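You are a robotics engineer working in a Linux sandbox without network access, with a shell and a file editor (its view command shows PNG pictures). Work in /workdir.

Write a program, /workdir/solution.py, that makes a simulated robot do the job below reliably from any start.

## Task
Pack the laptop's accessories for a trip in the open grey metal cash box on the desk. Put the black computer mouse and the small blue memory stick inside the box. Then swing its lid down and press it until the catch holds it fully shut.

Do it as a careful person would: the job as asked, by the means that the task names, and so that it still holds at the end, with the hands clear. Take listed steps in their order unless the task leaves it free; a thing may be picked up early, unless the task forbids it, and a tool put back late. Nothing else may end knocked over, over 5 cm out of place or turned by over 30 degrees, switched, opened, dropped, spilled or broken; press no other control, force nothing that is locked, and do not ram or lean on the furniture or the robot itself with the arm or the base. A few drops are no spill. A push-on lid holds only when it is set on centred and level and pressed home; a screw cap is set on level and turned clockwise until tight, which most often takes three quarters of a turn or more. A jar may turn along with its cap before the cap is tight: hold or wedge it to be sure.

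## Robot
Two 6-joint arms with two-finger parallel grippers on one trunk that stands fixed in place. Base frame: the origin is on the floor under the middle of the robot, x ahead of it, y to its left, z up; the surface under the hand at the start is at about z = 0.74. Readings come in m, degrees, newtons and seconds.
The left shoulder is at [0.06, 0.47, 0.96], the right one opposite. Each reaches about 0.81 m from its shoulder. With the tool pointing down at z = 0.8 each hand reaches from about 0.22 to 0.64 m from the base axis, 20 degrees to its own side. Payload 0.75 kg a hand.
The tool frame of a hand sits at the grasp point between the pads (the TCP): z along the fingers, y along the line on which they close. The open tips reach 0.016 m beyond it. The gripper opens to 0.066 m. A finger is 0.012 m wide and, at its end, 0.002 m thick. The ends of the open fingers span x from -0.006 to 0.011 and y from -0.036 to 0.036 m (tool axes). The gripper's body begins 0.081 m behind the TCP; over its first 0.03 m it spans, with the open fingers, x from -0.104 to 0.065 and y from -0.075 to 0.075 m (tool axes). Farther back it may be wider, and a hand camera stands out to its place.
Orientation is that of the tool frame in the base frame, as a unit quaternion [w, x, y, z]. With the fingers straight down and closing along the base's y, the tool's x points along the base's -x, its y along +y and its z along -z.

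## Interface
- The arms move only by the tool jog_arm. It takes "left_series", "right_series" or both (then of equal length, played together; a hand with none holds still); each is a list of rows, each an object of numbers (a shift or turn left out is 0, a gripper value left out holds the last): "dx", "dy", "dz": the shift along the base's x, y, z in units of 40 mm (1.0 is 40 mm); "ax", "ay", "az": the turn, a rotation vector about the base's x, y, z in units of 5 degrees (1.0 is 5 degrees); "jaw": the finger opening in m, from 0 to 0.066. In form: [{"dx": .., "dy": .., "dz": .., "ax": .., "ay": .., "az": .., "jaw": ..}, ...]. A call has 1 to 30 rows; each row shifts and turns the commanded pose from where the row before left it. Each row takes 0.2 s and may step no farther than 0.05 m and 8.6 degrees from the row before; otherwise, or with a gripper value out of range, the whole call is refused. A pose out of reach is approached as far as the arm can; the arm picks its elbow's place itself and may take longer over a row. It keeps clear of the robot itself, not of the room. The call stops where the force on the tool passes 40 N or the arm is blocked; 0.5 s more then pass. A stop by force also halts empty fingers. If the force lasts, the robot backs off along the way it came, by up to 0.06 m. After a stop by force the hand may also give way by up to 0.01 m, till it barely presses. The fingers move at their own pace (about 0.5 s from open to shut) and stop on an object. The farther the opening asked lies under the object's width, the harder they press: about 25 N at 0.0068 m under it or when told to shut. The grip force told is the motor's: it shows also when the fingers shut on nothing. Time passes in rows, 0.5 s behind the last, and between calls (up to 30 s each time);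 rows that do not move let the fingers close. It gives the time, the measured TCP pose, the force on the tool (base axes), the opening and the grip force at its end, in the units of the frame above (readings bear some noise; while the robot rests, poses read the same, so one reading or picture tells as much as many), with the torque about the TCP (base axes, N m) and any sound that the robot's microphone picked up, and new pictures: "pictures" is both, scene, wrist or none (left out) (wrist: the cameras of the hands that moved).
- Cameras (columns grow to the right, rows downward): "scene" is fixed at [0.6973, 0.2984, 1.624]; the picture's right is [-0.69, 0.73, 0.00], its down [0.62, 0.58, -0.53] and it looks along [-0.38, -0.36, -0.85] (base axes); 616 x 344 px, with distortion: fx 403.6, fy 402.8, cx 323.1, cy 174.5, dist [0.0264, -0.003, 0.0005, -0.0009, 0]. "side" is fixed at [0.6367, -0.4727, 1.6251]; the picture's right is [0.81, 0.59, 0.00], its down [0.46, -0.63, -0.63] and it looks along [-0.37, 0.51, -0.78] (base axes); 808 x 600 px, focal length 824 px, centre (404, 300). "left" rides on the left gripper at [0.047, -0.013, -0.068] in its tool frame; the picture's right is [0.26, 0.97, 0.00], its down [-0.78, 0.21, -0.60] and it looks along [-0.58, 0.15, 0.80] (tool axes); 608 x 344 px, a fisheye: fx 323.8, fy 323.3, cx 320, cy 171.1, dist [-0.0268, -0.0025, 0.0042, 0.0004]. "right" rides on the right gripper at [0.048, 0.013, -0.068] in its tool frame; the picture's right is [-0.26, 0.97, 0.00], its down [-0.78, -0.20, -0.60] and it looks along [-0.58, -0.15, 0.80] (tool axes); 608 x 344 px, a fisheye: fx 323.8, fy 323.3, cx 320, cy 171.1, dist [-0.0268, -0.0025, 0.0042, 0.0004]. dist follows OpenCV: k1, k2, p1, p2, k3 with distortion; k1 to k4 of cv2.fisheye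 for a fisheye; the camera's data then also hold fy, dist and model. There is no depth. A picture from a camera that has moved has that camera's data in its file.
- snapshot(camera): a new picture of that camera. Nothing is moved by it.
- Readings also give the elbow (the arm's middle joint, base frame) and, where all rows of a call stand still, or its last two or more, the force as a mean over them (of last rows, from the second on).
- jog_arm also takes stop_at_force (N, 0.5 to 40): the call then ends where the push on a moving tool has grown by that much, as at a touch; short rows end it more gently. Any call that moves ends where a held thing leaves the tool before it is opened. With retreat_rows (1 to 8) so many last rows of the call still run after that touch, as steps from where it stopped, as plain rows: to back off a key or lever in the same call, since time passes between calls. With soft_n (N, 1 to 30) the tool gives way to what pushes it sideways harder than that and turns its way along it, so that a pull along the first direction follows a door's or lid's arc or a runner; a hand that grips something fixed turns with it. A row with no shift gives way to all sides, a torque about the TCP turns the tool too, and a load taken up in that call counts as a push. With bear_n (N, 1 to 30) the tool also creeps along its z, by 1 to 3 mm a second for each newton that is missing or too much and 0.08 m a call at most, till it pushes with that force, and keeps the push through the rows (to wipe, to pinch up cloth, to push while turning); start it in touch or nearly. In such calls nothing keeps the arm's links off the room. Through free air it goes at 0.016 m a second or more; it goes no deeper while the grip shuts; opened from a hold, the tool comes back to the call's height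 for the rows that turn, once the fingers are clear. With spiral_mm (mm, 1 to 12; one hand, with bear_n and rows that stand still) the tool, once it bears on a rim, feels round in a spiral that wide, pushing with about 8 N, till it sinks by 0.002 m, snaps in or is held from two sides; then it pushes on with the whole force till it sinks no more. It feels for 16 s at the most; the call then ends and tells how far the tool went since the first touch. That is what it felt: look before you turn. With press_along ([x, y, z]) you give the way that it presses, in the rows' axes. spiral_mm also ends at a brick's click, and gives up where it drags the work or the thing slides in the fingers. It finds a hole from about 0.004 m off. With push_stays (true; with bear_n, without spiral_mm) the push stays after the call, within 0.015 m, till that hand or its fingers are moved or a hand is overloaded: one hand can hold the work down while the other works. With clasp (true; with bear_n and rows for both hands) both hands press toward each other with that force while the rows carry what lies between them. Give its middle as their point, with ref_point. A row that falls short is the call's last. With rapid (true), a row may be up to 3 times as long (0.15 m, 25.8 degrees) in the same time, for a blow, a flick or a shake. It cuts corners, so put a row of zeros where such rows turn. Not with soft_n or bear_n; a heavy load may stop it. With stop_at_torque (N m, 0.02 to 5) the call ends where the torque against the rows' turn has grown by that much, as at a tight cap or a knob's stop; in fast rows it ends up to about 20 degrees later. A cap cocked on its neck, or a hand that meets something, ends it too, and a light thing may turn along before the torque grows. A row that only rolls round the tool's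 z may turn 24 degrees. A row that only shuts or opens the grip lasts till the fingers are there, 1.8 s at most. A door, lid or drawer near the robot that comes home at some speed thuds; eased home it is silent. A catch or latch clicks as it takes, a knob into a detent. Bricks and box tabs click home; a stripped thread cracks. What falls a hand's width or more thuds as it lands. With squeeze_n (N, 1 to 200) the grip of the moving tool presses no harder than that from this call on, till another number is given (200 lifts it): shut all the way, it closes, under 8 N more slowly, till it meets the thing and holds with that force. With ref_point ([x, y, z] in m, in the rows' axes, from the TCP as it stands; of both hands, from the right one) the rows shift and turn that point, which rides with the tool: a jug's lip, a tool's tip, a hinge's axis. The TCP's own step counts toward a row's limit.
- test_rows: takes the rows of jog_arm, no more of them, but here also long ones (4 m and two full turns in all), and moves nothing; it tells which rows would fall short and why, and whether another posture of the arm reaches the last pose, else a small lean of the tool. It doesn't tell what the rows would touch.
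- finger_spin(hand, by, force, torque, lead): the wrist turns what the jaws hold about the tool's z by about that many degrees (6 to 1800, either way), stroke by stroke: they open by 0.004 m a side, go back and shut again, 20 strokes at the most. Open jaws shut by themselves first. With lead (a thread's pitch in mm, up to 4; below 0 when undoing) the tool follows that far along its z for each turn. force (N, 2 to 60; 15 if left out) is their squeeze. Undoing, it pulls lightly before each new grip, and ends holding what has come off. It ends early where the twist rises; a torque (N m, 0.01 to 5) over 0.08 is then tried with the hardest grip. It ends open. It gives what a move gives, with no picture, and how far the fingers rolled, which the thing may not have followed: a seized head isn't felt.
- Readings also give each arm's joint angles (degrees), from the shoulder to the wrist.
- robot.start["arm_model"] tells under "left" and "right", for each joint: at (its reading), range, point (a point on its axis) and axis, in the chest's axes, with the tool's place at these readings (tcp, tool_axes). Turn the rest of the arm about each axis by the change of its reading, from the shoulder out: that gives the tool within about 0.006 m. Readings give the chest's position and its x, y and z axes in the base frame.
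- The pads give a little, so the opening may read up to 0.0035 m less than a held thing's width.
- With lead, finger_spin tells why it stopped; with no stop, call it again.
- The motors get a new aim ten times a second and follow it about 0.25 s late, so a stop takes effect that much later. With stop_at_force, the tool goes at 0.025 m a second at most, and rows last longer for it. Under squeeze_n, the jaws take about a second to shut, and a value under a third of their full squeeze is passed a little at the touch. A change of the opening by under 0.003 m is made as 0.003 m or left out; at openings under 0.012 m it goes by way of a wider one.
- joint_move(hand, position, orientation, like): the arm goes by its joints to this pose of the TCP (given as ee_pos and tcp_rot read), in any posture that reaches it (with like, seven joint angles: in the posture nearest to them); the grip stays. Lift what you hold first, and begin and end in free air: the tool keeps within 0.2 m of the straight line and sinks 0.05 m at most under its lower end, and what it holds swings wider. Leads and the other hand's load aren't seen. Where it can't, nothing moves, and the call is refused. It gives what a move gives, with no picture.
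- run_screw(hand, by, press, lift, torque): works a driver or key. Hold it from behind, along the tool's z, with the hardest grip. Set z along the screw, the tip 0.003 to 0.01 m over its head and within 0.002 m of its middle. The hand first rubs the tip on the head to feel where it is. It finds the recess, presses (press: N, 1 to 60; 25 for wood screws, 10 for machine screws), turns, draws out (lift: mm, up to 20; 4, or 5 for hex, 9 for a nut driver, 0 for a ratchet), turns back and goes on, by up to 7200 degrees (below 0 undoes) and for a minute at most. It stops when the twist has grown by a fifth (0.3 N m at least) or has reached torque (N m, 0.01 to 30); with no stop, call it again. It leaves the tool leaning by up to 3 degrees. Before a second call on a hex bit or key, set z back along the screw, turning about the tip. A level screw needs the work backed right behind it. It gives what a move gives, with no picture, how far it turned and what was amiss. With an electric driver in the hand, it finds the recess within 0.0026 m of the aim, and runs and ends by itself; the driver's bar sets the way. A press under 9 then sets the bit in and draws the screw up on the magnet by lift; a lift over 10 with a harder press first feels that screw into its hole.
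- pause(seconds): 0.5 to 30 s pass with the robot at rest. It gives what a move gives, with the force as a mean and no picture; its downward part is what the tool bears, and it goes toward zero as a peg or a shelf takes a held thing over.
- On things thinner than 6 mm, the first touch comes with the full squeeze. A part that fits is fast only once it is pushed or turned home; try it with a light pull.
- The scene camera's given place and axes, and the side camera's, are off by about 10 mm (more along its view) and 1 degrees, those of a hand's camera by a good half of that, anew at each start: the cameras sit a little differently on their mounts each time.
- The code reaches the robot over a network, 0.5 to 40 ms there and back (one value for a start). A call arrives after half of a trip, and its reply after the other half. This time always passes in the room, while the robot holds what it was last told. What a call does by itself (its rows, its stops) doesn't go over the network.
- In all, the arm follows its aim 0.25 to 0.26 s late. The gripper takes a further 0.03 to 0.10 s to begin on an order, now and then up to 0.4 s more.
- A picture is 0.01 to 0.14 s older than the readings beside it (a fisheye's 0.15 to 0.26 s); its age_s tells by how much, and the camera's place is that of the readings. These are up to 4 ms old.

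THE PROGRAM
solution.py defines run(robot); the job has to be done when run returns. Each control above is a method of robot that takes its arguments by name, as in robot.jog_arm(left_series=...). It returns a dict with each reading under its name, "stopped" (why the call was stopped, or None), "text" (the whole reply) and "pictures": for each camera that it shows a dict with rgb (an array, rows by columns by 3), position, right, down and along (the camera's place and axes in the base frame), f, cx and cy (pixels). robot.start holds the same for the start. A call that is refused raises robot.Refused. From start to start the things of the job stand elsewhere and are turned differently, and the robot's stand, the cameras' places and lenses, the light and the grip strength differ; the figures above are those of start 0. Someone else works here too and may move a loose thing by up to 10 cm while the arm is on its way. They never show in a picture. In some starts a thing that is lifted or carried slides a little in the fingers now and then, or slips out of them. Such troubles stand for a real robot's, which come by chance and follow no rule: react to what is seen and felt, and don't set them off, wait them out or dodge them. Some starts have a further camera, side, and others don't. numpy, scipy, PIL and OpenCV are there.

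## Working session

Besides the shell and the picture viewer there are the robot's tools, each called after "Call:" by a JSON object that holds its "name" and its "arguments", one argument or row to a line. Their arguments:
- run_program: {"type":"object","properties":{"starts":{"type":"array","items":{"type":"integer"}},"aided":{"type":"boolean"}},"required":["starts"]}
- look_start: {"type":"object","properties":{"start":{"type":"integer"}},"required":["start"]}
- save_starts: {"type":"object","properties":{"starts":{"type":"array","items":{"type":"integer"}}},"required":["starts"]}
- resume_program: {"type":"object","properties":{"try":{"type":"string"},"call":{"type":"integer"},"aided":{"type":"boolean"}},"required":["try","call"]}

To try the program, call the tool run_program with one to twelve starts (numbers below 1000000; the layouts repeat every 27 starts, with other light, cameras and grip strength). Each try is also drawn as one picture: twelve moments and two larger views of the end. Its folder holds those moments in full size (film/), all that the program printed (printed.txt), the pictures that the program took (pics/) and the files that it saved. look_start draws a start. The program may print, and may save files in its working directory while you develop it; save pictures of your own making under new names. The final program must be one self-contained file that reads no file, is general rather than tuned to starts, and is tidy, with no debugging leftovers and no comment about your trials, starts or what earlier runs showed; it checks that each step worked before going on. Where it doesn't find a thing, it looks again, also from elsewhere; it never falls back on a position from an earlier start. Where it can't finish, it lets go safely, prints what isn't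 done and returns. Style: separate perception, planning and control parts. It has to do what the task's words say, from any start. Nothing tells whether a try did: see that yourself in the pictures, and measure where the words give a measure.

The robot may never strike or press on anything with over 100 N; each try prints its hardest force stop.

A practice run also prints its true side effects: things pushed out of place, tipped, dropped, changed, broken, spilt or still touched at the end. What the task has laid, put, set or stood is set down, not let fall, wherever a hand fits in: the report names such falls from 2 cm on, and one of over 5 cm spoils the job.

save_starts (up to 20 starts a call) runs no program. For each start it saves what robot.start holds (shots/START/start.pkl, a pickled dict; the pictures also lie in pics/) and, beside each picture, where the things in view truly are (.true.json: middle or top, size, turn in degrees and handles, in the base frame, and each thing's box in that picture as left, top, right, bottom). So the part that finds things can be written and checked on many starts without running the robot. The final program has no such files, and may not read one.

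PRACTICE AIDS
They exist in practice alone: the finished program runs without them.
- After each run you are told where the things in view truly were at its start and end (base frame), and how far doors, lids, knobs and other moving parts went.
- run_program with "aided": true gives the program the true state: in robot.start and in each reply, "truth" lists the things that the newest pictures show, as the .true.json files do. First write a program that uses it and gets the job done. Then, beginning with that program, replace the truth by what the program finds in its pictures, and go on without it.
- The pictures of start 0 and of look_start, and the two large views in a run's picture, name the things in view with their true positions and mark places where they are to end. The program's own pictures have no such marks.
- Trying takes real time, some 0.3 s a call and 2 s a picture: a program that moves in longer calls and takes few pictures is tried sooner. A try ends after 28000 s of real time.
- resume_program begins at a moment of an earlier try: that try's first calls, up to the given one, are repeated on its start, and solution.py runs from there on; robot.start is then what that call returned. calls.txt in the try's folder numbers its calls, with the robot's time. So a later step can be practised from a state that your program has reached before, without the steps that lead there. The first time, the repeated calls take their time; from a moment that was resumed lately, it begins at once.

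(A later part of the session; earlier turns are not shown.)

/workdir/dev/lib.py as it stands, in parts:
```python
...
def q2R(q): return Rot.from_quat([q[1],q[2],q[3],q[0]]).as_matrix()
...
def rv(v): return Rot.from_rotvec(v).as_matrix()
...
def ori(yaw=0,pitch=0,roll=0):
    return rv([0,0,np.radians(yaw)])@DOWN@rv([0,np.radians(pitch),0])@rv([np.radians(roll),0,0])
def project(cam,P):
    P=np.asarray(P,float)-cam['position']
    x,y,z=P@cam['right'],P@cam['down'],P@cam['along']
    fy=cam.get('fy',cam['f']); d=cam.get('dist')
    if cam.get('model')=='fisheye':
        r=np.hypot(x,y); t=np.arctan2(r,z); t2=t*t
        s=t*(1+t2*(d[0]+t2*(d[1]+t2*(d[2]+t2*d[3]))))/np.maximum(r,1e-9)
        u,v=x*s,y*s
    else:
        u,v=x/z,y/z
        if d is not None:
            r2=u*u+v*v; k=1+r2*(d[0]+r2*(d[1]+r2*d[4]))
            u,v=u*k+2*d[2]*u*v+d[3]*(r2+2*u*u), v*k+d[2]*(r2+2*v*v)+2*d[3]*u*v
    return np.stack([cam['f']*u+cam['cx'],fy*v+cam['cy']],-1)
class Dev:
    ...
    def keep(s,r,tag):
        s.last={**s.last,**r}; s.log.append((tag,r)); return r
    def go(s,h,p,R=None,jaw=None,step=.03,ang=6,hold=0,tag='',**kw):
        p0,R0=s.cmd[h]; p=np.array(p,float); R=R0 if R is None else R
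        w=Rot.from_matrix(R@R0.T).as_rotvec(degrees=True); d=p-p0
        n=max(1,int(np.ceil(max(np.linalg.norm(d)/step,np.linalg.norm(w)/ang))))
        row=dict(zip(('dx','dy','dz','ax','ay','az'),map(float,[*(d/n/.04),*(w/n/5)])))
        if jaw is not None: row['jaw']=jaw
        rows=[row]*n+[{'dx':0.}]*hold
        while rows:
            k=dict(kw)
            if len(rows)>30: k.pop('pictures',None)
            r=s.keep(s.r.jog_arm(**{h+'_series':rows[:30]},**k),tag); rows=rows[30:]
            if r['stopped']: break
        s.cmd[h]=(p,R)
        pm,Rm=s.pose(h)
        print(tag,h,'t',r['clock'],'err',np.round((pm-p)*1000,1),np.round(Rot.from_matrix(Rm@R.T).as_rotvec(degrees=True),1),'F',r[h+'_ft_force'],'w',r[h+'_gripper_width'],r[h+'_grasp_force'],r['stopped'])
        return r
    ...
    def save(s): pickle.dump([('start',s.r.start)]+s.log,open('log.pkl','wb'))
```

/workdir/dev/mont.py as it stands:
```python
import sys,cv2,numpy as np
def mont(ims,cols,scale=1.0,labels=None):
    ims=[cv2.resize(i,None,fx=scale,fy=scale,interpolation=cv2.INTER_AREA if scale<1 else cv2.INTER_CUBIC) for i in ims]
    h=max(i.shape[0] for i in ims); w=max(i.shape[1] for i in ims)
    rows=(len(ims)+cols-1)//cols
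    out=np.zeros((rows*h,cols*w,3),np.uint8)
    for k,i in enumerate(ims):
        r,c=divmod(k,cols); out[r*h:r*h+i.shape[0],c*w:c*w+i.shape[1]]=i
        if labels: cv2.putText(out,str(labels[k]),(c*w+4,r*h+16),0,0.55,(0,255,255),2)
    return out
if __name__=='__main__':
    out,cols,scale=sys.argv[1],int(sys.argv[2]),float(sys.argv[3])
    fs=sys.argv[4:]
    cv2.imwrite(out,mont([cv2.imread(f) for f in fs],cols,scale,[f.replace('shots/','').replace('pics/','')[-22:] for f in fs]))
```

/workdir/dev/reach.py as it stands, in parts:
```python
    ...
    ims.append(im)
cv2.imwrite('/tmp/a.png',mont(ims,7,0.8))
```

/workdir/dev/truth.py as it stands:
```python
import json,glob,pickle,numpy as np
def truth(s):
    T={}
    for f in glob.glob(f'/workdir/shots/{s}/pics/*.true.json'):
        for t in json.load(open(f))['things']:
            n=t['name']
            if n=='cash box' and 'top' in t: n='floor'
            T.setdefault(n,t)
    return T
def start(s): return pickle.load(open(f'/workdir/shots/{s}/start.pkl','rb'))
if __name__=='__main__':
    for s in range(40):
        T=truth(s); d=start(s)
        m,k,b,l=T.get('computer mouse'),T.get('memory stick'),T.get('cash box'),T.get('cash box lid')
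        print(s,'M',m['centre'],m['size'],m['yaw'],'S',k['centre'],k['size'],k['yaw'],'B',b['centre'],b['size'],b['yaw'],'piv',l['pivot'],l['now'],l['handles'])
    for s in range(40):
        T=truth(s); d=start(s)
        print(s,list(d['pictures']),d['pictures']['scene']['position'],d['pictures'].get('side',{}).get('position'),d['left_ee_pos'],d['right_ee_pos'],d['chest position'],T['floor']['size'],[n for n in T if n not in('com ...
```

View /workdir/runs/005_start3/film.png

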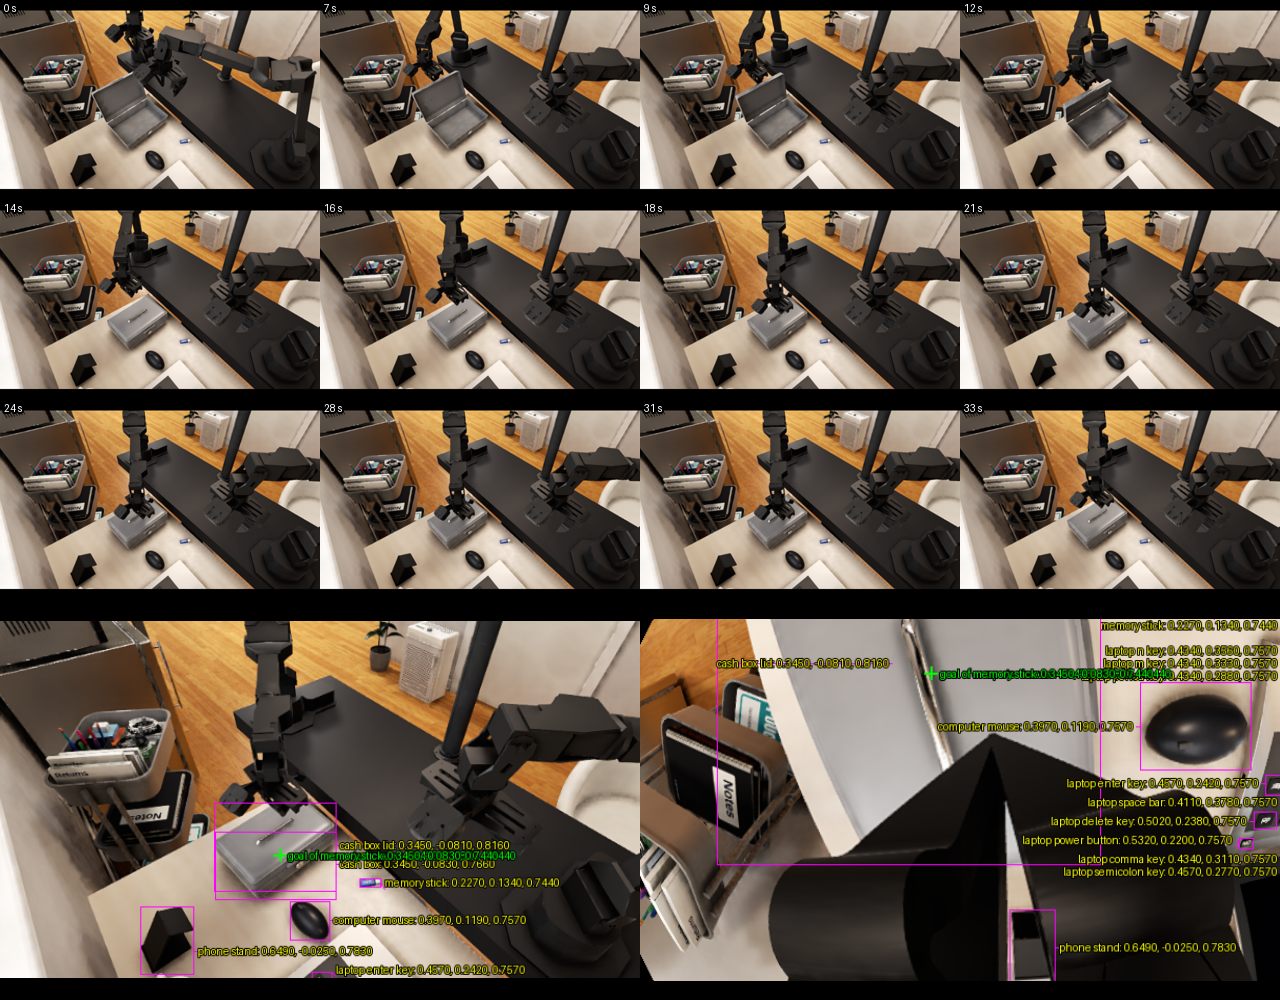

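```bash
cd /workdir
cat > dev/boxfit0.py <<'E'
import numpy as np, cv2, pickle, sys
from scipy.optimize import least_squares
from scipy.ndimage import map_coordinates
from lib import *
from truth import *
from mont import mont
G0=dict(A=.124,Bb=.080,Bf=.080,H=.053,z0=.002,w=.003,zf=.004,LA=.125,r0=.004,r1=.167,h0=.0,T=.02,pv=.086,pz=.054)
def wire(g,ang=105):
    E=[]
    def rect(f,a,b0,b1,k,c=.012):
        E.extend([(f(-a+c,b0),f(a-c,b0),k),(f(-a+c,b1),f(a-c,b1),k),(f(-a,b0+c),f(-a,b1-c),k),(f(a,b0+c),f(a,b1-c),k)])
    rect(lambda u,v:[u,v,g['H']],g['A'],-g['Bf'],g['Bb'],0)
    rect(lambda u,v:[u,v,g['z0']],g['A'],-g['Bf'],g['Bb'],1)
    rect(lambda u,v:[u,v,g['zf']],g['A']-g['w'],-g['Bf']+g['w'],g['Bb']-g['w'],2)
    c,s=np.cos(np.radians(ang)),np.sin(np.radians(ang))
    L=lambda u,r,h:[u,g['pv']-r*c+h*s,g['pz']+r*s+h*c]
    rect(lambda u,r:L(u,r,g['h0']),g['LA'],g['r0'],g['r1'],3)
    rect(lambda u,r:L(u,r,g['T']),g['LA'],g['r0'],g['r1'],4)
    t=np.linspace(0,1,16)[:,None]
    P=np.concatenate([np.array(a)+t*(np.array(b)-a) for a,b,k in E]); D=np.repeat([np.array(b)-a for a,b,k in E],16,0)
    K=np.repeat([k for a,b,k in E],16)
    e=.0015
    A,Bb,Bf,H=g['A']-e,g['Bb']-e,g['Bf']-e,g['H']-e
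    F=[]
    cs=[(-A,-Bf),(A,-Bf),(A,Bb),(-A,Bb)]
    for i in range(4): F.append(([*cs[i],0],[*cs[(i+1)%4],0],[*cs[i],H]))
    a=g['LA']-e; cs=[(-a,g['r0']+e),(a,g['r0']+e),(a,g['r1']-e),(-a,g['r1']-e)]
    for i in range(4): F.append((L(*cs[i],e),L(*cs[(i+1)%4],e),L(*cs[i],g['T']-e)))
    F.append((L(*cs[0],g['T']-e),L(*cs[1],g['T']-e),L(*cs[3],g['T']-e)))
    return P,D/np.linalg.norm(D,axis=1)[:,None],K,np.array(F,float)
def visible(P,F,eye):
    d=eye-P; vis=np.ones(len(P),bool)
    for o,a,b in F:
        a=a-o;b=b-o;n=np.cross(a,b); t=((o-P)@n)/(d@n+1e-12); X=P+t[:,None]*d-o
        s1=X@a/(a@a);s2=X@b/(b@b); vis&=~((t>0)&(t<1)&(s1>0)&(s1<1)&(s2>0)&(s2<1))
    return vis
def boxpose(T):
    l=T['cash box lid']; ax=np.array(l['axis']); yaw=np.arctan2(-ax[1],-ax[0])
    if 'cash box' in T:
        b=T['cash box']; c=np.array(b['centre'][:2]); yaw=np.radians(b['yaw'])
    else: c=np.array(l['pivot'][:2])-.086*np.array([-np.sin(yaw),np.cos(yaw)])
    return np.array([*c,.74]),rv([0,0,yaw])
def adj(cam,x):
    R=rv(x[:3]); c=dict(cam)
    for k in('right','down','along'): c[k]=R@cam[k]
    c['position']=cam['position']+x[3:6]; return c
def grads(cam):
    im=np.sqrt(cv2.GaussianBlur(cam['rgb'].astype(np.float32),(0,0),.8)+4)
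    return np.dstack([cv2.Sobel(im,-1,1,0)/8,cv2.Sobel(im,-1,0,1)/8]),cv2.dilate((cv2.GaussianBlur(cam['rgb'].max(2),(0,0),1)<32).astype(np.uint8),np.ones((7,7)))
def match(cam,gr,W,pose,rng):
    P,D,K,F=W; c,R=pose
    vis=visible(P,F,(cam['position']-c)@R)
    p=project(cam,P@R.T+c); t=project(cam,(P+.001*D)@R.T+c)-p; t/=np.linalg.norm(t,axis=1)[:,None]; n=np.c_[-t[:,1],t[:,0]]
    h,w=cam['rgb'].shape[:2]; vis&=(p[:,0]>3)&(p[:,0]<w-4)&(p[:,1]>3)&(p[:,1]<h-4)
    s=np.arange(-rng,rng+.1,.5); q=(p[:,None]+s[None,:,None]*n[:,None]).astype(np.float32)
    g=np.dstack([cv2.remap(gr[0][...,i:i+3].copy(),q[...,0],q[...,1],1) for i in(0,3)])
    gn=np.linalg.norm(g[...,:3]*n[:,None,:1]+g[...,3:]*n[:,None,1:],axis=2); gt=np.linalg.norm(g[...,:3]*t[:,None,:1]+g[...,3:]*t[:,None,1:],axis=2)
    m=np.maximum(gn-1.5*gt,0)
    if cam.get('model')=='fisheye': m*=1-cv2.remap(gr[1],q[...,0],q[...,1],0)
    pk=np.zeros_like(m); pk[:,1:-1]=m[:,1:-1]*((m[:,1:-1]>=m[:,:-2])&(m[:,1:-1]>m[:,2:]))
    sc=pk/(pk+.4)*np.exp(-(s/rng)**2); j=sc.argmax(1); i=np.arange(len(p))
    ok=vis&(pk[i,j]>.1)
    return ok,q[i,j],n,(pk/(pk+.4))[i,j],vis
def fit(cam,pose,g,x,sig=(.06,.015),rngs=(20,14,10,7,5,4,3,2.5)):
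    gr=grads(cam); W=wire(g); X=W[0]@pose[1].T+pose[0]
    for rng in rngs:
        ok,q,n,wt,vis=match(adj(cam,x),gr,W,pose,rng)
        f=lambda x: np.r_[(((project(adj(cam,x),X[ok])-q[ok])*n[ok]).sum(1)*wt[ok])/(rng/4),x[:3]/sig[0],x[3:]/sig[1]]
        x=least_squares(f,x,loss='cauchy',x_scale=.01,max_nfev=15).x
    res=((project(adj(cam,x),X)-q)*n).sum(1)
    return x,(ok,q,n,wt,vis),(wt*ok*(abs(res)<1.2)).sum()
def draw(cam,pose,g,vis,k=2):
    im=cv2.resize(cam['rgb'][...,::-1],None,fx=k,fy=k,interpolation=2).copy(); P,D,K,F=wire(g)
    for p,kk in zip(project(cam,P[vis]@pose[1].T+pose[0]),K[vis]): cv2.circle(im,tuple(np.round((p+.5)*k-.5).astype(int)),1,[(0,0,255),(0,255,0),(255,0,0),(0,255,255),(255,0,255)][kk],-1)
    return im
if __name__=='__main__':
    V=[]
    for s in range(40):
        if s==22: continue
        V.append([start(s)['pictures']['side'],boxpose(truth(s)),np.zeros(6),(.02,.012)])
    g=dict(G0)
    keys=['A','Bb','Bf','H','z0','w','zf','LA','r0','r1','h0','T']
    for it in range(4):
        M=[]
        for v in V:
            v[2],m,sc=fit(v[0],v[1],g,v[2],v[3],*([(4,3,2.5)] if it else [])); M.append((m,sc))
        good=[i for i in range(len(V)) if M[i][1]>50]
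        def f(z):
            gg={**g,**dict(zip(keys,z[:len(keys)]))}; P=wire(gg)[0]; r=[(z[:len(keys)]-[G0[k] for k in keys])/.004]
            for a,i in enumerate(good):
                cam,pose,_,sig=V[i]; ok,q,n,wt,vis=M[i][0]; x=z[len(keys)+6*a:][:6]
                r+=[((project(adj(cam,x),P[ok]@pose[1].T+pose[0])-q[ok])*n[ok]).sum(1)*wt[ok]/.7,x[:3]/sig[0],x[3:]/sig[1]]
            return np.concatenate(r)
        z=least_squares(f,np.r_[[g[k] for k in keys],np.concatenate([V[i][2] for i in good])],loss='cauchy',x_scale=.01,max_nfev=8).x
        g.update(zip(keys,z))
        for a,i in enumerate(good): V[i][2]=z[len(keys)+6*a:][:6]
        print(len(good),{k:round(float(v)*1000,1) for k,v in g.items()})
    pickle.dump(g,open('g.pkl','wb'))
    ims=[]
    for i in (12,8,13,7,15,23):
        cam=adj(V[i][0],V[i][2]); im=draw(cam,V[i][1],g,M[i][0][4]); p=project(cam,wire(g)[0]@V[i][1][1].T+V[i][1][0])*2
        x0,y0=np.maximum(p.min(0)-15,0).astype(int);x1,y1=(p.max(0)+15).astype(int); ims.append(im[y0:y1,x0:x1])
    cv2.imwrite('/tmp/a.png',mont(ims,3))
E
cd dev; time python3 boxfit0.py
```

```text
39 {'A': 123.7, 'Bb': 79.6, 'Bf': 81.5, 'H': 53.3, 'z0': 3.0, 'w': 2.8, 'zf': 1.5, 'LA': 124.2, 'r0': 2.7, 'r1': 167.8, 'h0': -1.2, 'T': 20.4, 'pv': 86.0, 'pz': 54.0}
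39 {'A': 123.6, 'Bb': 80.5, 'Bf': 82.2, 'H': 52.8, 'z0': 5.0, 'w': 3.0, 'zf': 0.6, 'LA': 124.0, 'r0': 2.3, 'r1': 167.7, 'h0': -1.4, 'T': 20.8, 'pv': 86.0, 'pz': 54.0}
39 {'A': 123.6, 'Bb': 81.1, 'Bf': 83.2, 'H': 51.1, 'z0': 5.8, 'w': 3.4, 'zf': -0.6, 'LA': 124.1, 'r0': 1.0, 'r1': 166.9, 'h0': -1.1, 'T': 21.1, 'pv': 86.0, 'pz': 54.0}
39 {'A': 123.8, 'Bb': 81.3, 'Bf': 84.2, 'H': 49.0, 'z0': 5.4, 'w': 3.9, 'zf': -2.3, 'LA': 124.4, 'r0': -0.7, 'r1': 165.6, 'h0': -0.9, 'T': 21.4, 'pv': 86.0, 'pz': 54.0}
real	0m31.694s
user	0m38.467s
sys	0m1.144s
```

View /tmp/a.png

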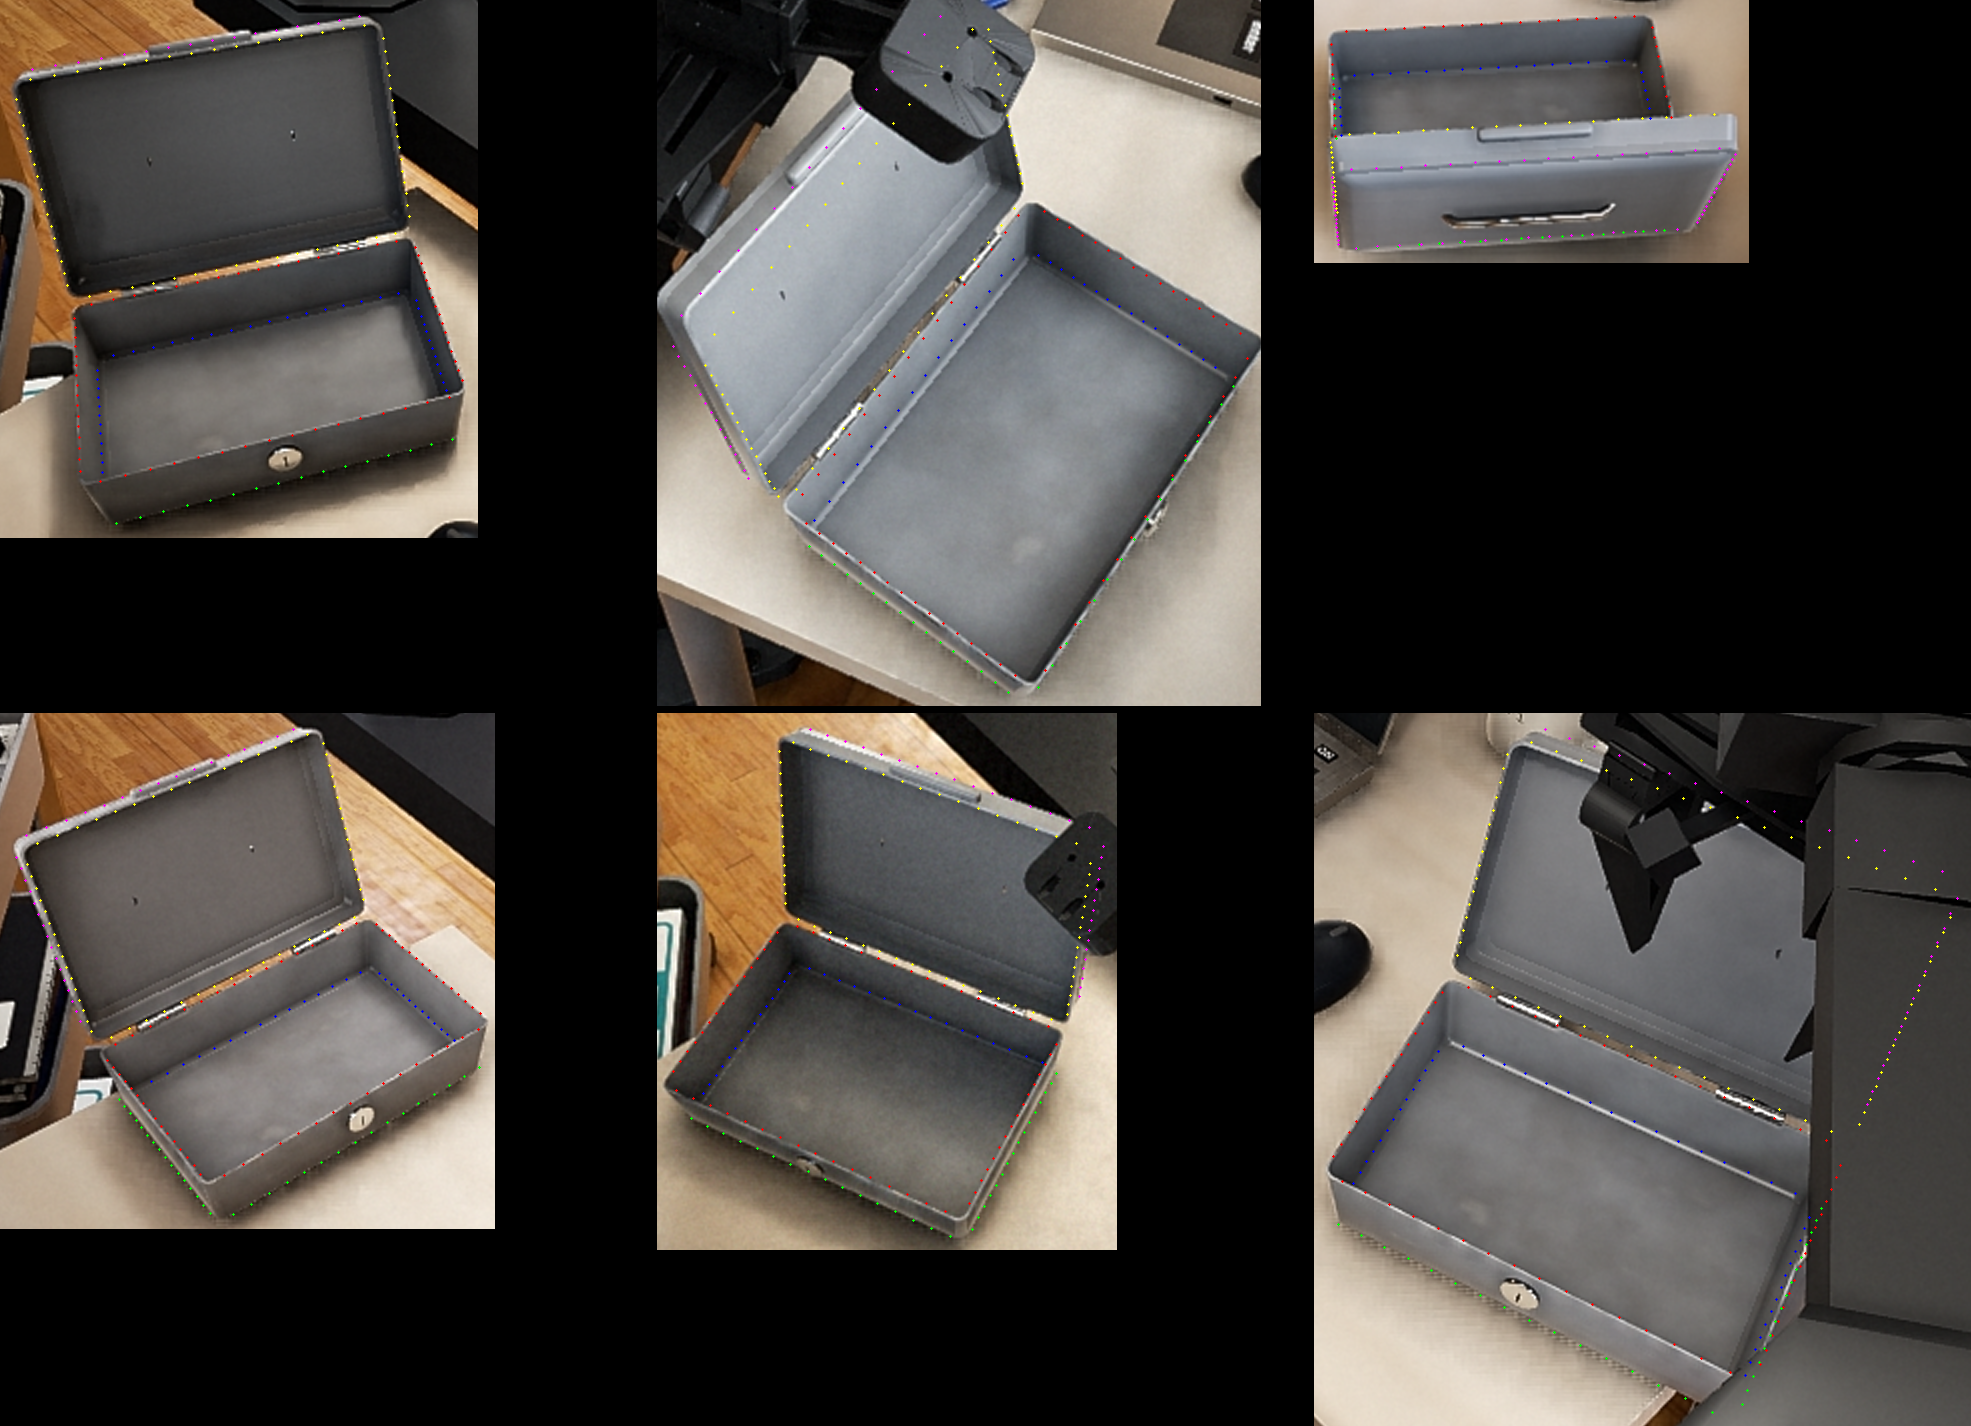

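```bash
cd /workdir
python3 - <<'E'
import cv2,json,sys,numpy as np
sys.path.insert(0,'dev')
from mont import mont
ims=[]
for f in ['runs/004_start0/pics/025_right.png','runs/004_start0/pics/029_right.png','shots/6/pics/000_left.png','shots/4/pics/000_right.png']:
    im=cv2.imread(f)[40:300,110:530].astype(float)/255
    ims.append(cv2.resize((255*im**.5).astype(np.uint8),None,fx=2,fy=2,interpolation=2))
cv2.imwrite('/tmp/a.png',mont(ims,2))
from truth import *
from lib import *
for s in range(8):
    d=start(s)
    for h in('left','right'):
        c=d['pictures'][h];R=q2R(d[h+'_tcp_rot']);p=np.array(d[h+'_ee_pos'])
        print(s,h,np.round((c['position']-p)@R*1000,1),np.round(c['along']@R,3),c['f'],c['cx'],c['cy'],c['rgb'].shape,end=' | ')
    print()
E
```

```text
0 left [ 47.  -12.5 -67.9] [-0.575  0.153  0.804] 323.8 320.0 171.1 (344, 608, 3) | 0 right [ 47.6  13.3 -67. ] [-0.577 -0.154  0.803] 323.8 320.0 171.1 (344, 608, 3) | 
1 left [ 47.6 -13.  -67.8] [-0.576  0.152  0.803] 323.8 320.0 171.1 (344, 608, 3) | 1 right [ 46.9  12.4 -67.5] [-0.576 -0.155  0.803] 323.8 320.0 171.1 (344, 608, 3) | 
2 left [ 47.6 -12.3 -67.6] [-0.576  0.154  0.803] 323.8 320.0 171.1 (344, 608, 3) | 2 right [ 48.2  12.8 -67.2] [-0.575 -0.151  0.804] 323.8 320.0 171.1 (344, 608, 3) | 
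3 left [ 47.4 -12.4 -67.8] [-0.578  0.152  0.802] 323.8 320.0 171.1 (344, 608, 3) | 3 right [ 47.7  13.1 -67.4] [-0.578 -0.154  0.802] 323.8 320.0 171.1 (344, 608, 3) | 
4 left [ 47.2 -12.2 -68. ] [-0.577  0.153  0.802] 323.8 320.0 171.1 (344, 608, 3) | 4 right [ 48.   12.4 -67.4] [-0.576 -0.152  0.803] 323.8 320.0 171.1 (344, 608, 3) | 
5 left [ 47.1 -11.9 -67.8] [-0.577  0.152  0.803] 323.8 320.0 171.1 (344, 608, 3) | 5 right [ 48.3  12.8 -67.2] [-0.578 -0.152  0.802] 323.8 320.0 171.1 (344, 608, 3) | 
6 left [ 47.9 -12.9 -67.6] [-0.579  0.153  0.801] 323.8 320.0 171.1 (344, 608, 3) | 6 right [ 47.2  12.  -67.2] [-0.578 -0.153  0.802] 323.8 320.0 171.1 (344, 608, 3) | 
7 left [ 47.9 -13.  -67.8] [-0.577  0.154  0.802] 323.8 320.0 171.1 (344, 608, 3) | 7 right [ 46.7  12.5 -67.4] [-0.576 -0.153  0.803] 323.8 320.0 171.1 (344, 608, 3) | 
```

View /tmp/a.png

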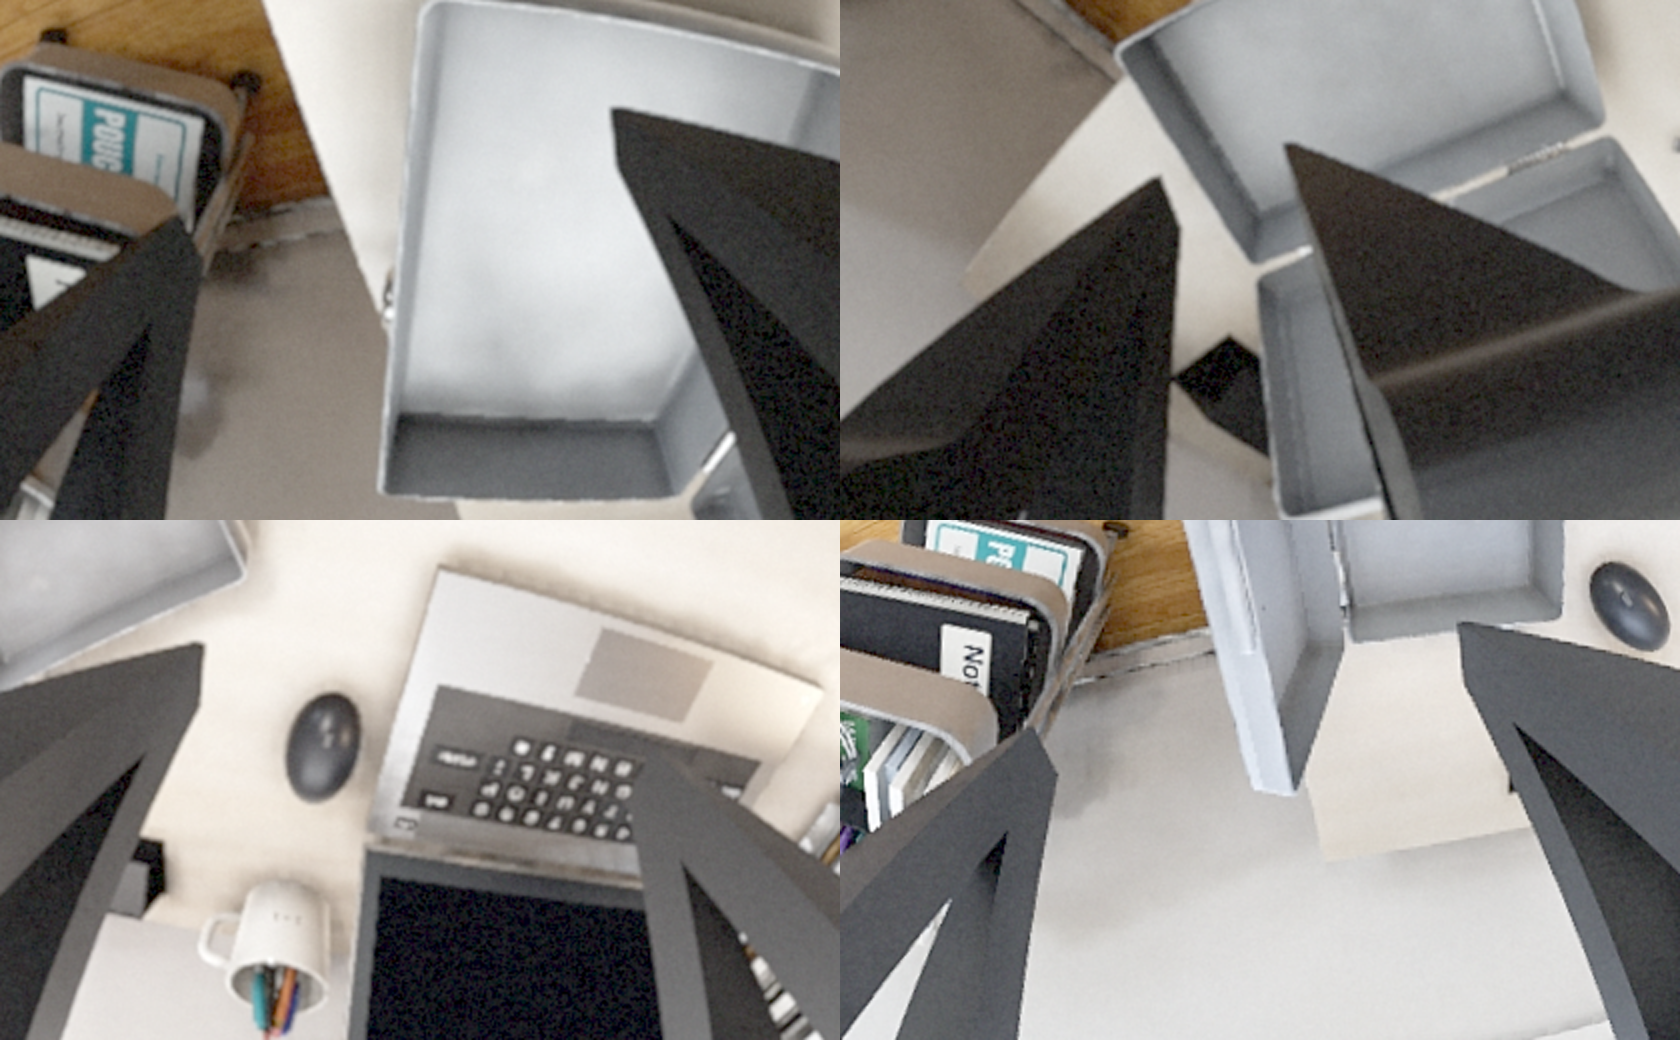

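```bash
cd /workdir; mkdir -p dev/parts
cat > dev/parts/00_head.py <<'E'
"""Pack the mouse and the memory stick into the cash box and shut its lid.

Parts: geometry (cameras, arm model), perception (fitting shapes to pictures),
planning (grasps, places, paths), control (moving the arms) and the job itself.
Lengths are in metres and angles in radians unless a name says otherwise.
"""
import copy
import itertools
from collections import namedtuple

import cv2
import numpy as np
from scipy import ndimage
from scipy.spatial.transform import Rotation

DESK_Z = 0.74
HANDS = ("left", "right")
UP = np.array([0.0, 0.0, 1.0])
DEG = np.pi / 180
E
cat > dev/parts/10_geom.py <<'E'


# =============================================================================
# Geometry
# =============================================================================

def turn(vector):
    """Rotation matrix (or matrices) of a rotation vector."""
    vector = np.asarray(vector, float)
    return Rotation.from_rotvec(vector.reshape(-1, 3)).as_matrix().reshape(vector.shape + (3,))


def turn_about(axis, angle):
    """Rotation matrix (or matrices) about coordinate axis 0, 1 or 2."""
    return turn(np.multiply.outer(angle, np.eye(3)[axis]))


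def turn_vector(matrix):
    return Rotation.from_matrix(matrix).as_rotvec()


def unit(vectors):
    return vectors / (np.linalg.norm(vectors, axis=-1, keepdims=True) + 1e-12)


def wrap(angle, period=2 * np.pi):
    return (angle + period / 2) % period - period / 2


def grid(*axes):
    """All combinations of the axes' values, one to a row."""
    return np.stack(np.meshgrid(*axes, indexing="ij"), -1).reshape(-1, len(axes))


def placed(points, spot):
    """Points of a thing's own frame in the base frame; spot is (x, y, yaw) on the desk."""
    spot = np.asarray(spot, float)
    origin = np.concatenate([spot[..., :2], np.full(spot.shape[:-1] + (1,), DESK_Z)], -1)
    return points @ np.swapaxes(turn_about(2, spot[..., 2]), -1, -2) + origin[..., None, :]


def unplaced(points, spot):
    """Points of the base frame in the frame of a thing that stands at spot."""
    return (points - [spot[0], spot[1], DESK_Z]) @ turn_about(2, spot[2])


class Pose(namedtuple("Pose", "p R")):
    """Place and orientation of a tool; p and R may hold many poses along their first axes."""

    def shifted(self, shift):
        return Pose(self.p + shift, self.R)

    def pick(self, index):
        return Pose(self.p[index], self.R[index])

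    def carry(self, points):
        return points @ np.swapaxes(self.R, -1, -2) + self.p[..., None, :]


class Camera:
    """A lens at a place; the columns of axes are its right, down and viewing directions."""

    def __init__(self, data):
        self.position = np.array(data["position"], float)
        u, _, vt = np.linalg.svd(np.column_stack([data["right"], data["down"], data["along"]]))
        self.axes = u @ vt
        self.focal = np.array([data["f"], data.get("fy", data["f"])])
        self.centre = np.array([data["cx"], data["cy"]])
        self.fisheye = data.get("model") == "fisheye"
        self.dist = np.zeros(5)
        if data.get("dist") is not None:
            self.dist[:len(data["dist"])] = data["dist"]
        self.size = np.array(data["rgb"].shape[1::-1])

    def at(self, position, axes):
        other = copy.copy(self)
        other.position, other.axes = position, axes
        return other

    def nudged(self, change):
        """The camera turned by change[:3] about its own place and shifted by change[3:]."""
        return self.at(self.position + change[3:], turn(change[:3]) @ self.axes)

    def _bend(self, angle):
        k, t = self.dist, angle * angle
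        return angle * (1 + t * (k[0] + t * (k[1] + t * (k[2] + t * k[3]))))

    def project_own(self, points):
        """Pixels of points given in the camera's own axes."""
        x, y, z = points[..., 0], points[..., 1], points[..., 2]
        if self.fisheye:
            r = np.hypot(x, y) + 1e-9
            scale = self._bend(np.minimum(np.arctan2(r, z), 1.6)) / r
            u, v = x * scale, y * scale
        else:
            k, z = self.dist, np.maximum(z, 1e-3)
            u, v = np.clip(x / z, -2, 2), np.clip(y / z, -2, 2)
            r2 = u * u + v * v
            scale = 1 + r2 * (k[0] + r2 * (k[1] + r2 * k[4]))
            u, v = (u * scale + 2 * k[2] * u * v + k[3] * (r2 + 2 * u * u),
                    v * scale + 2 * k[3] * u * v + k[2] * (r2 + 2 * v * v))
        return np.stack([u, v], -1) * self.focal + self.centre

    def project(self, points):
        return self.project_own((points - self.position) @ self.axes)

    def rays(self, pixels):
        """Unit directions, in the base frame, in which the pixels look."""
        flat = (np.asarray(pixels, float) - self.centre) / self.focal
        guess = flat
        for _ in range(6):
            if self.fisheye:
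                angle = np.linalg.norm(guess, axis=-1, keepdims=True) + 1e-9
                own = np.concatenate([guess * np.sin(angle) / angle, np.cos(angle)], -1)
            else:
                own = np.concatenate([guess, np.ones_like(guess[..., :1])], -1)
            guess = guess + flat - (self.project_own(own) - self.centre) / self.focal
        return unit(own) @ self.axes.T

    def on_level(self, pixels, z):
        """Where the pixels' rays meet the level z (far off if they never do)."""
        rays = self.rays(pixels)
        return self.position + rays * ((z - self.position[2]) / np.minimum(rays[..., 2:], -1e-3))

    def shows(self, pixels, margin=0):
        return np.all((pixels >= margin) & (pixels <= self.size - 1 - margin), axis=-1)


class ArmModel:
    """Closed-form kinematics of one arm, elbow up and wrist bent downward.

    Joints: azimuth, rise of the upper arm, rise of the forearm, forearm roll,
    wrist bend and tool roll.
    """
    TOOL_AXES = np.array([[0.0, 0.0, 1.0], [0.0, 1.0, 0.0], [-1.0, 0.0, 0.0]])

    def __init__(self, model, chest):
        points = np.array(model["point"]) + chest
        shoulder, elbow, wrist = points[1], points[3], points[5]
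        self.shoulder = shoulder
        self.upper = np.linalg.norm(elbow - shoulder)
        self.fore = np.linalg.norm(wrist - elbow)
        self.hand = np.linalg.norm(np.array(model["tcp"]) + chest - wrist)
        rise = np.arcsin((elbow - shoulder)[2] / self.upper)
        self.lowest_rise = rise - (model["range"][1][1] - model["at"][1]) * DEG
        self.most_bend = model["range"][5][1] * DEG
        self.most_roll = model["range"][6][1] * DEG

    def _forearm_axes(self, azimuth, rise):
        return turn_about(2, azimuth) @ turn_about(1, -rise)

    def joints(self, pose):
        offset = pose.p - self.hand * pose.R[..., 2] - self.shoulder
        span = np.clip(np.linalg.norm(offset, axis=-1), 0.05, None)
        azimuth = np.arctan2(offset[..., 1], offset[..., 0])
        rise = np.arcsin(np.clip(offset[..., 2] / span, -1, 1))
        a, b = self.upper, self.fore
        upper = rise + np.arccos(np.clip((a * a + span * span - b * b) / (2 * a * span), -1, 1))
        fore = rise - np.arccos(np.clip((b * b + span * span - a * a) / (2 * b * span), -1, 1))
        m = np.swapaxes(self._forearm_axes(azimuth, fore), -1, -2) @ pose.R @ self.TOOL_AXES.T
        return np.stack([azimuth, upper, fore, np.arctan2(m[..., 1, 0], -m[..., 2, 0]),
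                         np.arccos(np.clip(m[..., 0, 0], -1, 1)),
                         np.arctan2(m[..., 0, 1], m[..., 0, 2])], -1)

    def elbow_and_wrist(self, joints):
        elbow = self.shoulder + self.upper * self._forearm_axes(joints[..., 0], joints[..., 1])[..., 0]
        return elbow, elbow + self.fore * self._forearm_axes(joints[..., 0], joints[..., 2])[..., 0]

    def pose(self, joints):
        R = (self._forearm_axes(joints[..., 0], joints[..., 2]) @ turn_about(0, joints[..., 3])
             @ turn_about(1, joints[..., 4]) @ turn_about(0, joints[..., 5]) @ self.TOOL_AXES)
        return Pose(self.elbow_and_wrist(joints)[1] + self.hand * R[..., 2], R)

    def slack(self, joints):
        """The angle that is left before the first joint limit or singular posture."""
        elbow_bend = joints[..., 1] - joints[..., 2]
        return np.min([joints[..., 1] - self.lowest_rise,
                       (elbow_bend - 14 * DEG) / 2,
                       150 * DEG - elbow_bend,
                       110 * DEG - np.abs(joints[..., 3]),
                       joints[..., 4] - 12 * DEG,
                       self.most_bend - joints[..., 4],
                       (self.most_roll - np.abs(joints[..., 5])) / 3], axis=0)
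E
cat > dev/build.py <<'E'
import glob,sys,shutil
src=''.join(open(f).read() for f in sorted(glob.glob('/workdir/dev/parts/*.py')))
open('/workdir/dev/sol.py','w').write(src)
if len(sys.argv)>1: open('/workdir/solution.py','w').write(src)
E
cd dev; python3 build.py; python3 - <<'E'
from sol import *
import pickle
from lib import q2R
L=pickle.load(open('../runs/004_start0/log.pkl','rb'))
st=L[0][1]
for h in HANDS:
    A=ArmModel(st['arm_model'][h],np.array(st['chest position']))
    print(A.upper,A.fore,A.hand,A.lowest_rise/DEG)
    for t,r in L[16:30:4]:
        P=Pose(np.array(r[h+'_ee_pos']),q2R(r[h+'_tcp_rot'])); j=A.joints(P)
        print(np.round(j/DEG,1),r[h+'_joint angles'],np.abs(A.pose(j).R-P.R).max()<1e-6,np.abs(A.pose(j).p-P.p).max()<1e-6)
c=Camera(st['pictures']['left']); px=np.array([[0,0],[600,340.]]); print(c.project(c.position+c.rays(px)))
c=Camera(st['pictures']['scene']); print(c.project(c.position+c.rays(px)))
E
cat > ../solution.py <<'E'
import sys
sys.path.insert(0,'/workdir/dev')
from lib import *
import sol
from sol import Pose,DEG
def run(robot):
    d=Dev(robot); st=robot.start
    T={t['name']:t for t in st['truth']}
    A={h:sol.ArmModel(st['arm_model'][h],np.array(st['chest position'])) for h in sol.HANDS}
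    rng=np.random.default_rng(1)
    def jgo(h,P,jaw=None,tag='',**kw):
        a=A[h]; j0=a.joints(Pose(*d.cmd[h])); j1=a.joints(P)
        n=int(max(np.abs(j1-j0).max()/(4*DEG),np.linalg.norm(P.p-d.cmd[h][0])/.025))+2
        S=a.pose(j0+np.linspace(0,1,n+1)[:,None]*(j1-j0))
        rows=[dict(zip(('dx','dy','dz','ax','ay','az'),map(float,[*((S.p[i+1]-S.p[i])/.04),*(sol.turn_vector(S.R[i+1]@S.R[i].T)/DEG/5)]))) for i in range(n)]
        if jaw is not None: rows[0]['jaw']=jaw
        rows+=[{'dx':0.}]*2
        while rows:
            r=d.keep(robot.jog_arm(**{h+'_series':rows[:30]},**(kw if len(rows)<=30 else {})),tag); rows=rows[30:]
            if r['stopped']: print(tag,r['stopped'])
        d.cmd[h]=(P.p,P.R); r['cmd']=(h,P.p,P.R)
    park={'left':Pose(np.array([.3,.4,1.1]),ori(0)),'right':Pose(np.array([.3,-.4,1.1]),ori(0))}
    L=T['cash box lid']; u=-np.array(L['axis']); c=np.array(L['pivot'])-.06*np.cross([0,0,1],u)
    jgo('left',park['left'],pictures='wrist',tag='park')
    for h in ('right','left'):
        k=0
        while k<9:
            p=np.array([rng.uniform(.2,.6),rng.uniform(-.35,.25),rng.uniform(1.02,1.1)]); R=ori(rng.uniform(-180,180),rng.uniform(-10,30),rng.uniform(-15,15))
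            dd=(c-p)@R-[.047,0,-.068]; 
            if A[h].slack(A[h].joints(Pose(p,R)))<4*DEG or np.linalg.norm(dd)>.45: continue
            if sol.unit(dd)@sol.unit(np.array([-.42,0,.9]))<.97: continue
            jgo(h,Pose(p,R),jaw=(.066,.066,.045)[k%3],tag='box',pictures='wrist'); k+=1
        jgo(h,park[h],jaw=.066,tag='park',pictures='wrist')
    for name,w in(('memory stick',.04),('computer mouse',.066)):
        t=T[name]; best=None
        for flip in (0,180):
            for pit in (0,10,20,30):
                P=Pose(np.array(t['centre'])+[0,0,.065],ori(t['yaw']+flip,pit)); s=A['left'].slack(A['left'].joints(P))
                if s>4*DEG and(best is None or pit<best[0]): best=(pit,P)
        if best is None: continue
        P=best[1]; jgo('left',P.shifted([-.04,.04,.16]),jaw=w)
        for dz in(.08,.035,0,-.015): jgo('left',P.shifted([0,0,dz]),tag=name,pictures='wrist')
        jgo('left',P.shifted([-.04,.04,.16]))
    jgo('left',park['left'])
    d.save()
E
```

```text
0.30590145472030694 0.29999378326892046 0.19972047967096412 8.770324996624815
[-41.3  98.1   4.   -0.5  94.1 -41.5] [41.3, -19.4, 0.0, 105.4, 0.5, 94.0, 41.4] True True
[-41.1  98.2   3.9  -0.6  94.  -41.4] [41.2, -19.5, 0.0, 105.6, 0.6, 94.0, 41.4] True True
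[-41.2  98.5   4.   -0.5  94.1 -41.4] [41.1, -19.7, 0.0, 105.7, 0.6, 94.1, 41.4] True True
[-41.2  98.5   4.   -0.5  94.1 -41.5] [41.1, -19.8, 0.0, 105.7, 0.6, 94.1, 41.4] True True
0.30580575534152393 0.30002589888207987 0.19981286244884233 8.772301187738655
[46.4 80.2  3.1 -0.1 93.8 46.2] [46.4, -1.5, 0.0, 88.4, 0.0, 93.8, 46.2] True True
[ 27.3  72.6 -24.7   1.1  66.  -63. ] [27.4, 6.2, 0.0, 108.6, 1.1, 65.9, -63.0] True True
[ 42.7  58.2 -23.6   1.1  66.7 -17.8] [42.7, 20.5, 0.0, 93.1, 1.2, 66.7, -17.9] True True
[ 33.9  71.4   4.    1.3  95.9 -25.9] [34.0, 7.4, 0.0, 78.6, 1.2, 95.8, -26.0] True True
[[2.55190656e-06 1.36447267e-06]
 [5.99999995e+02 3.39999997e+02]]
[[4.12847731e-06 2.01236833e-06]
 [6.00000000e+02 3.40000000e+02]]
```

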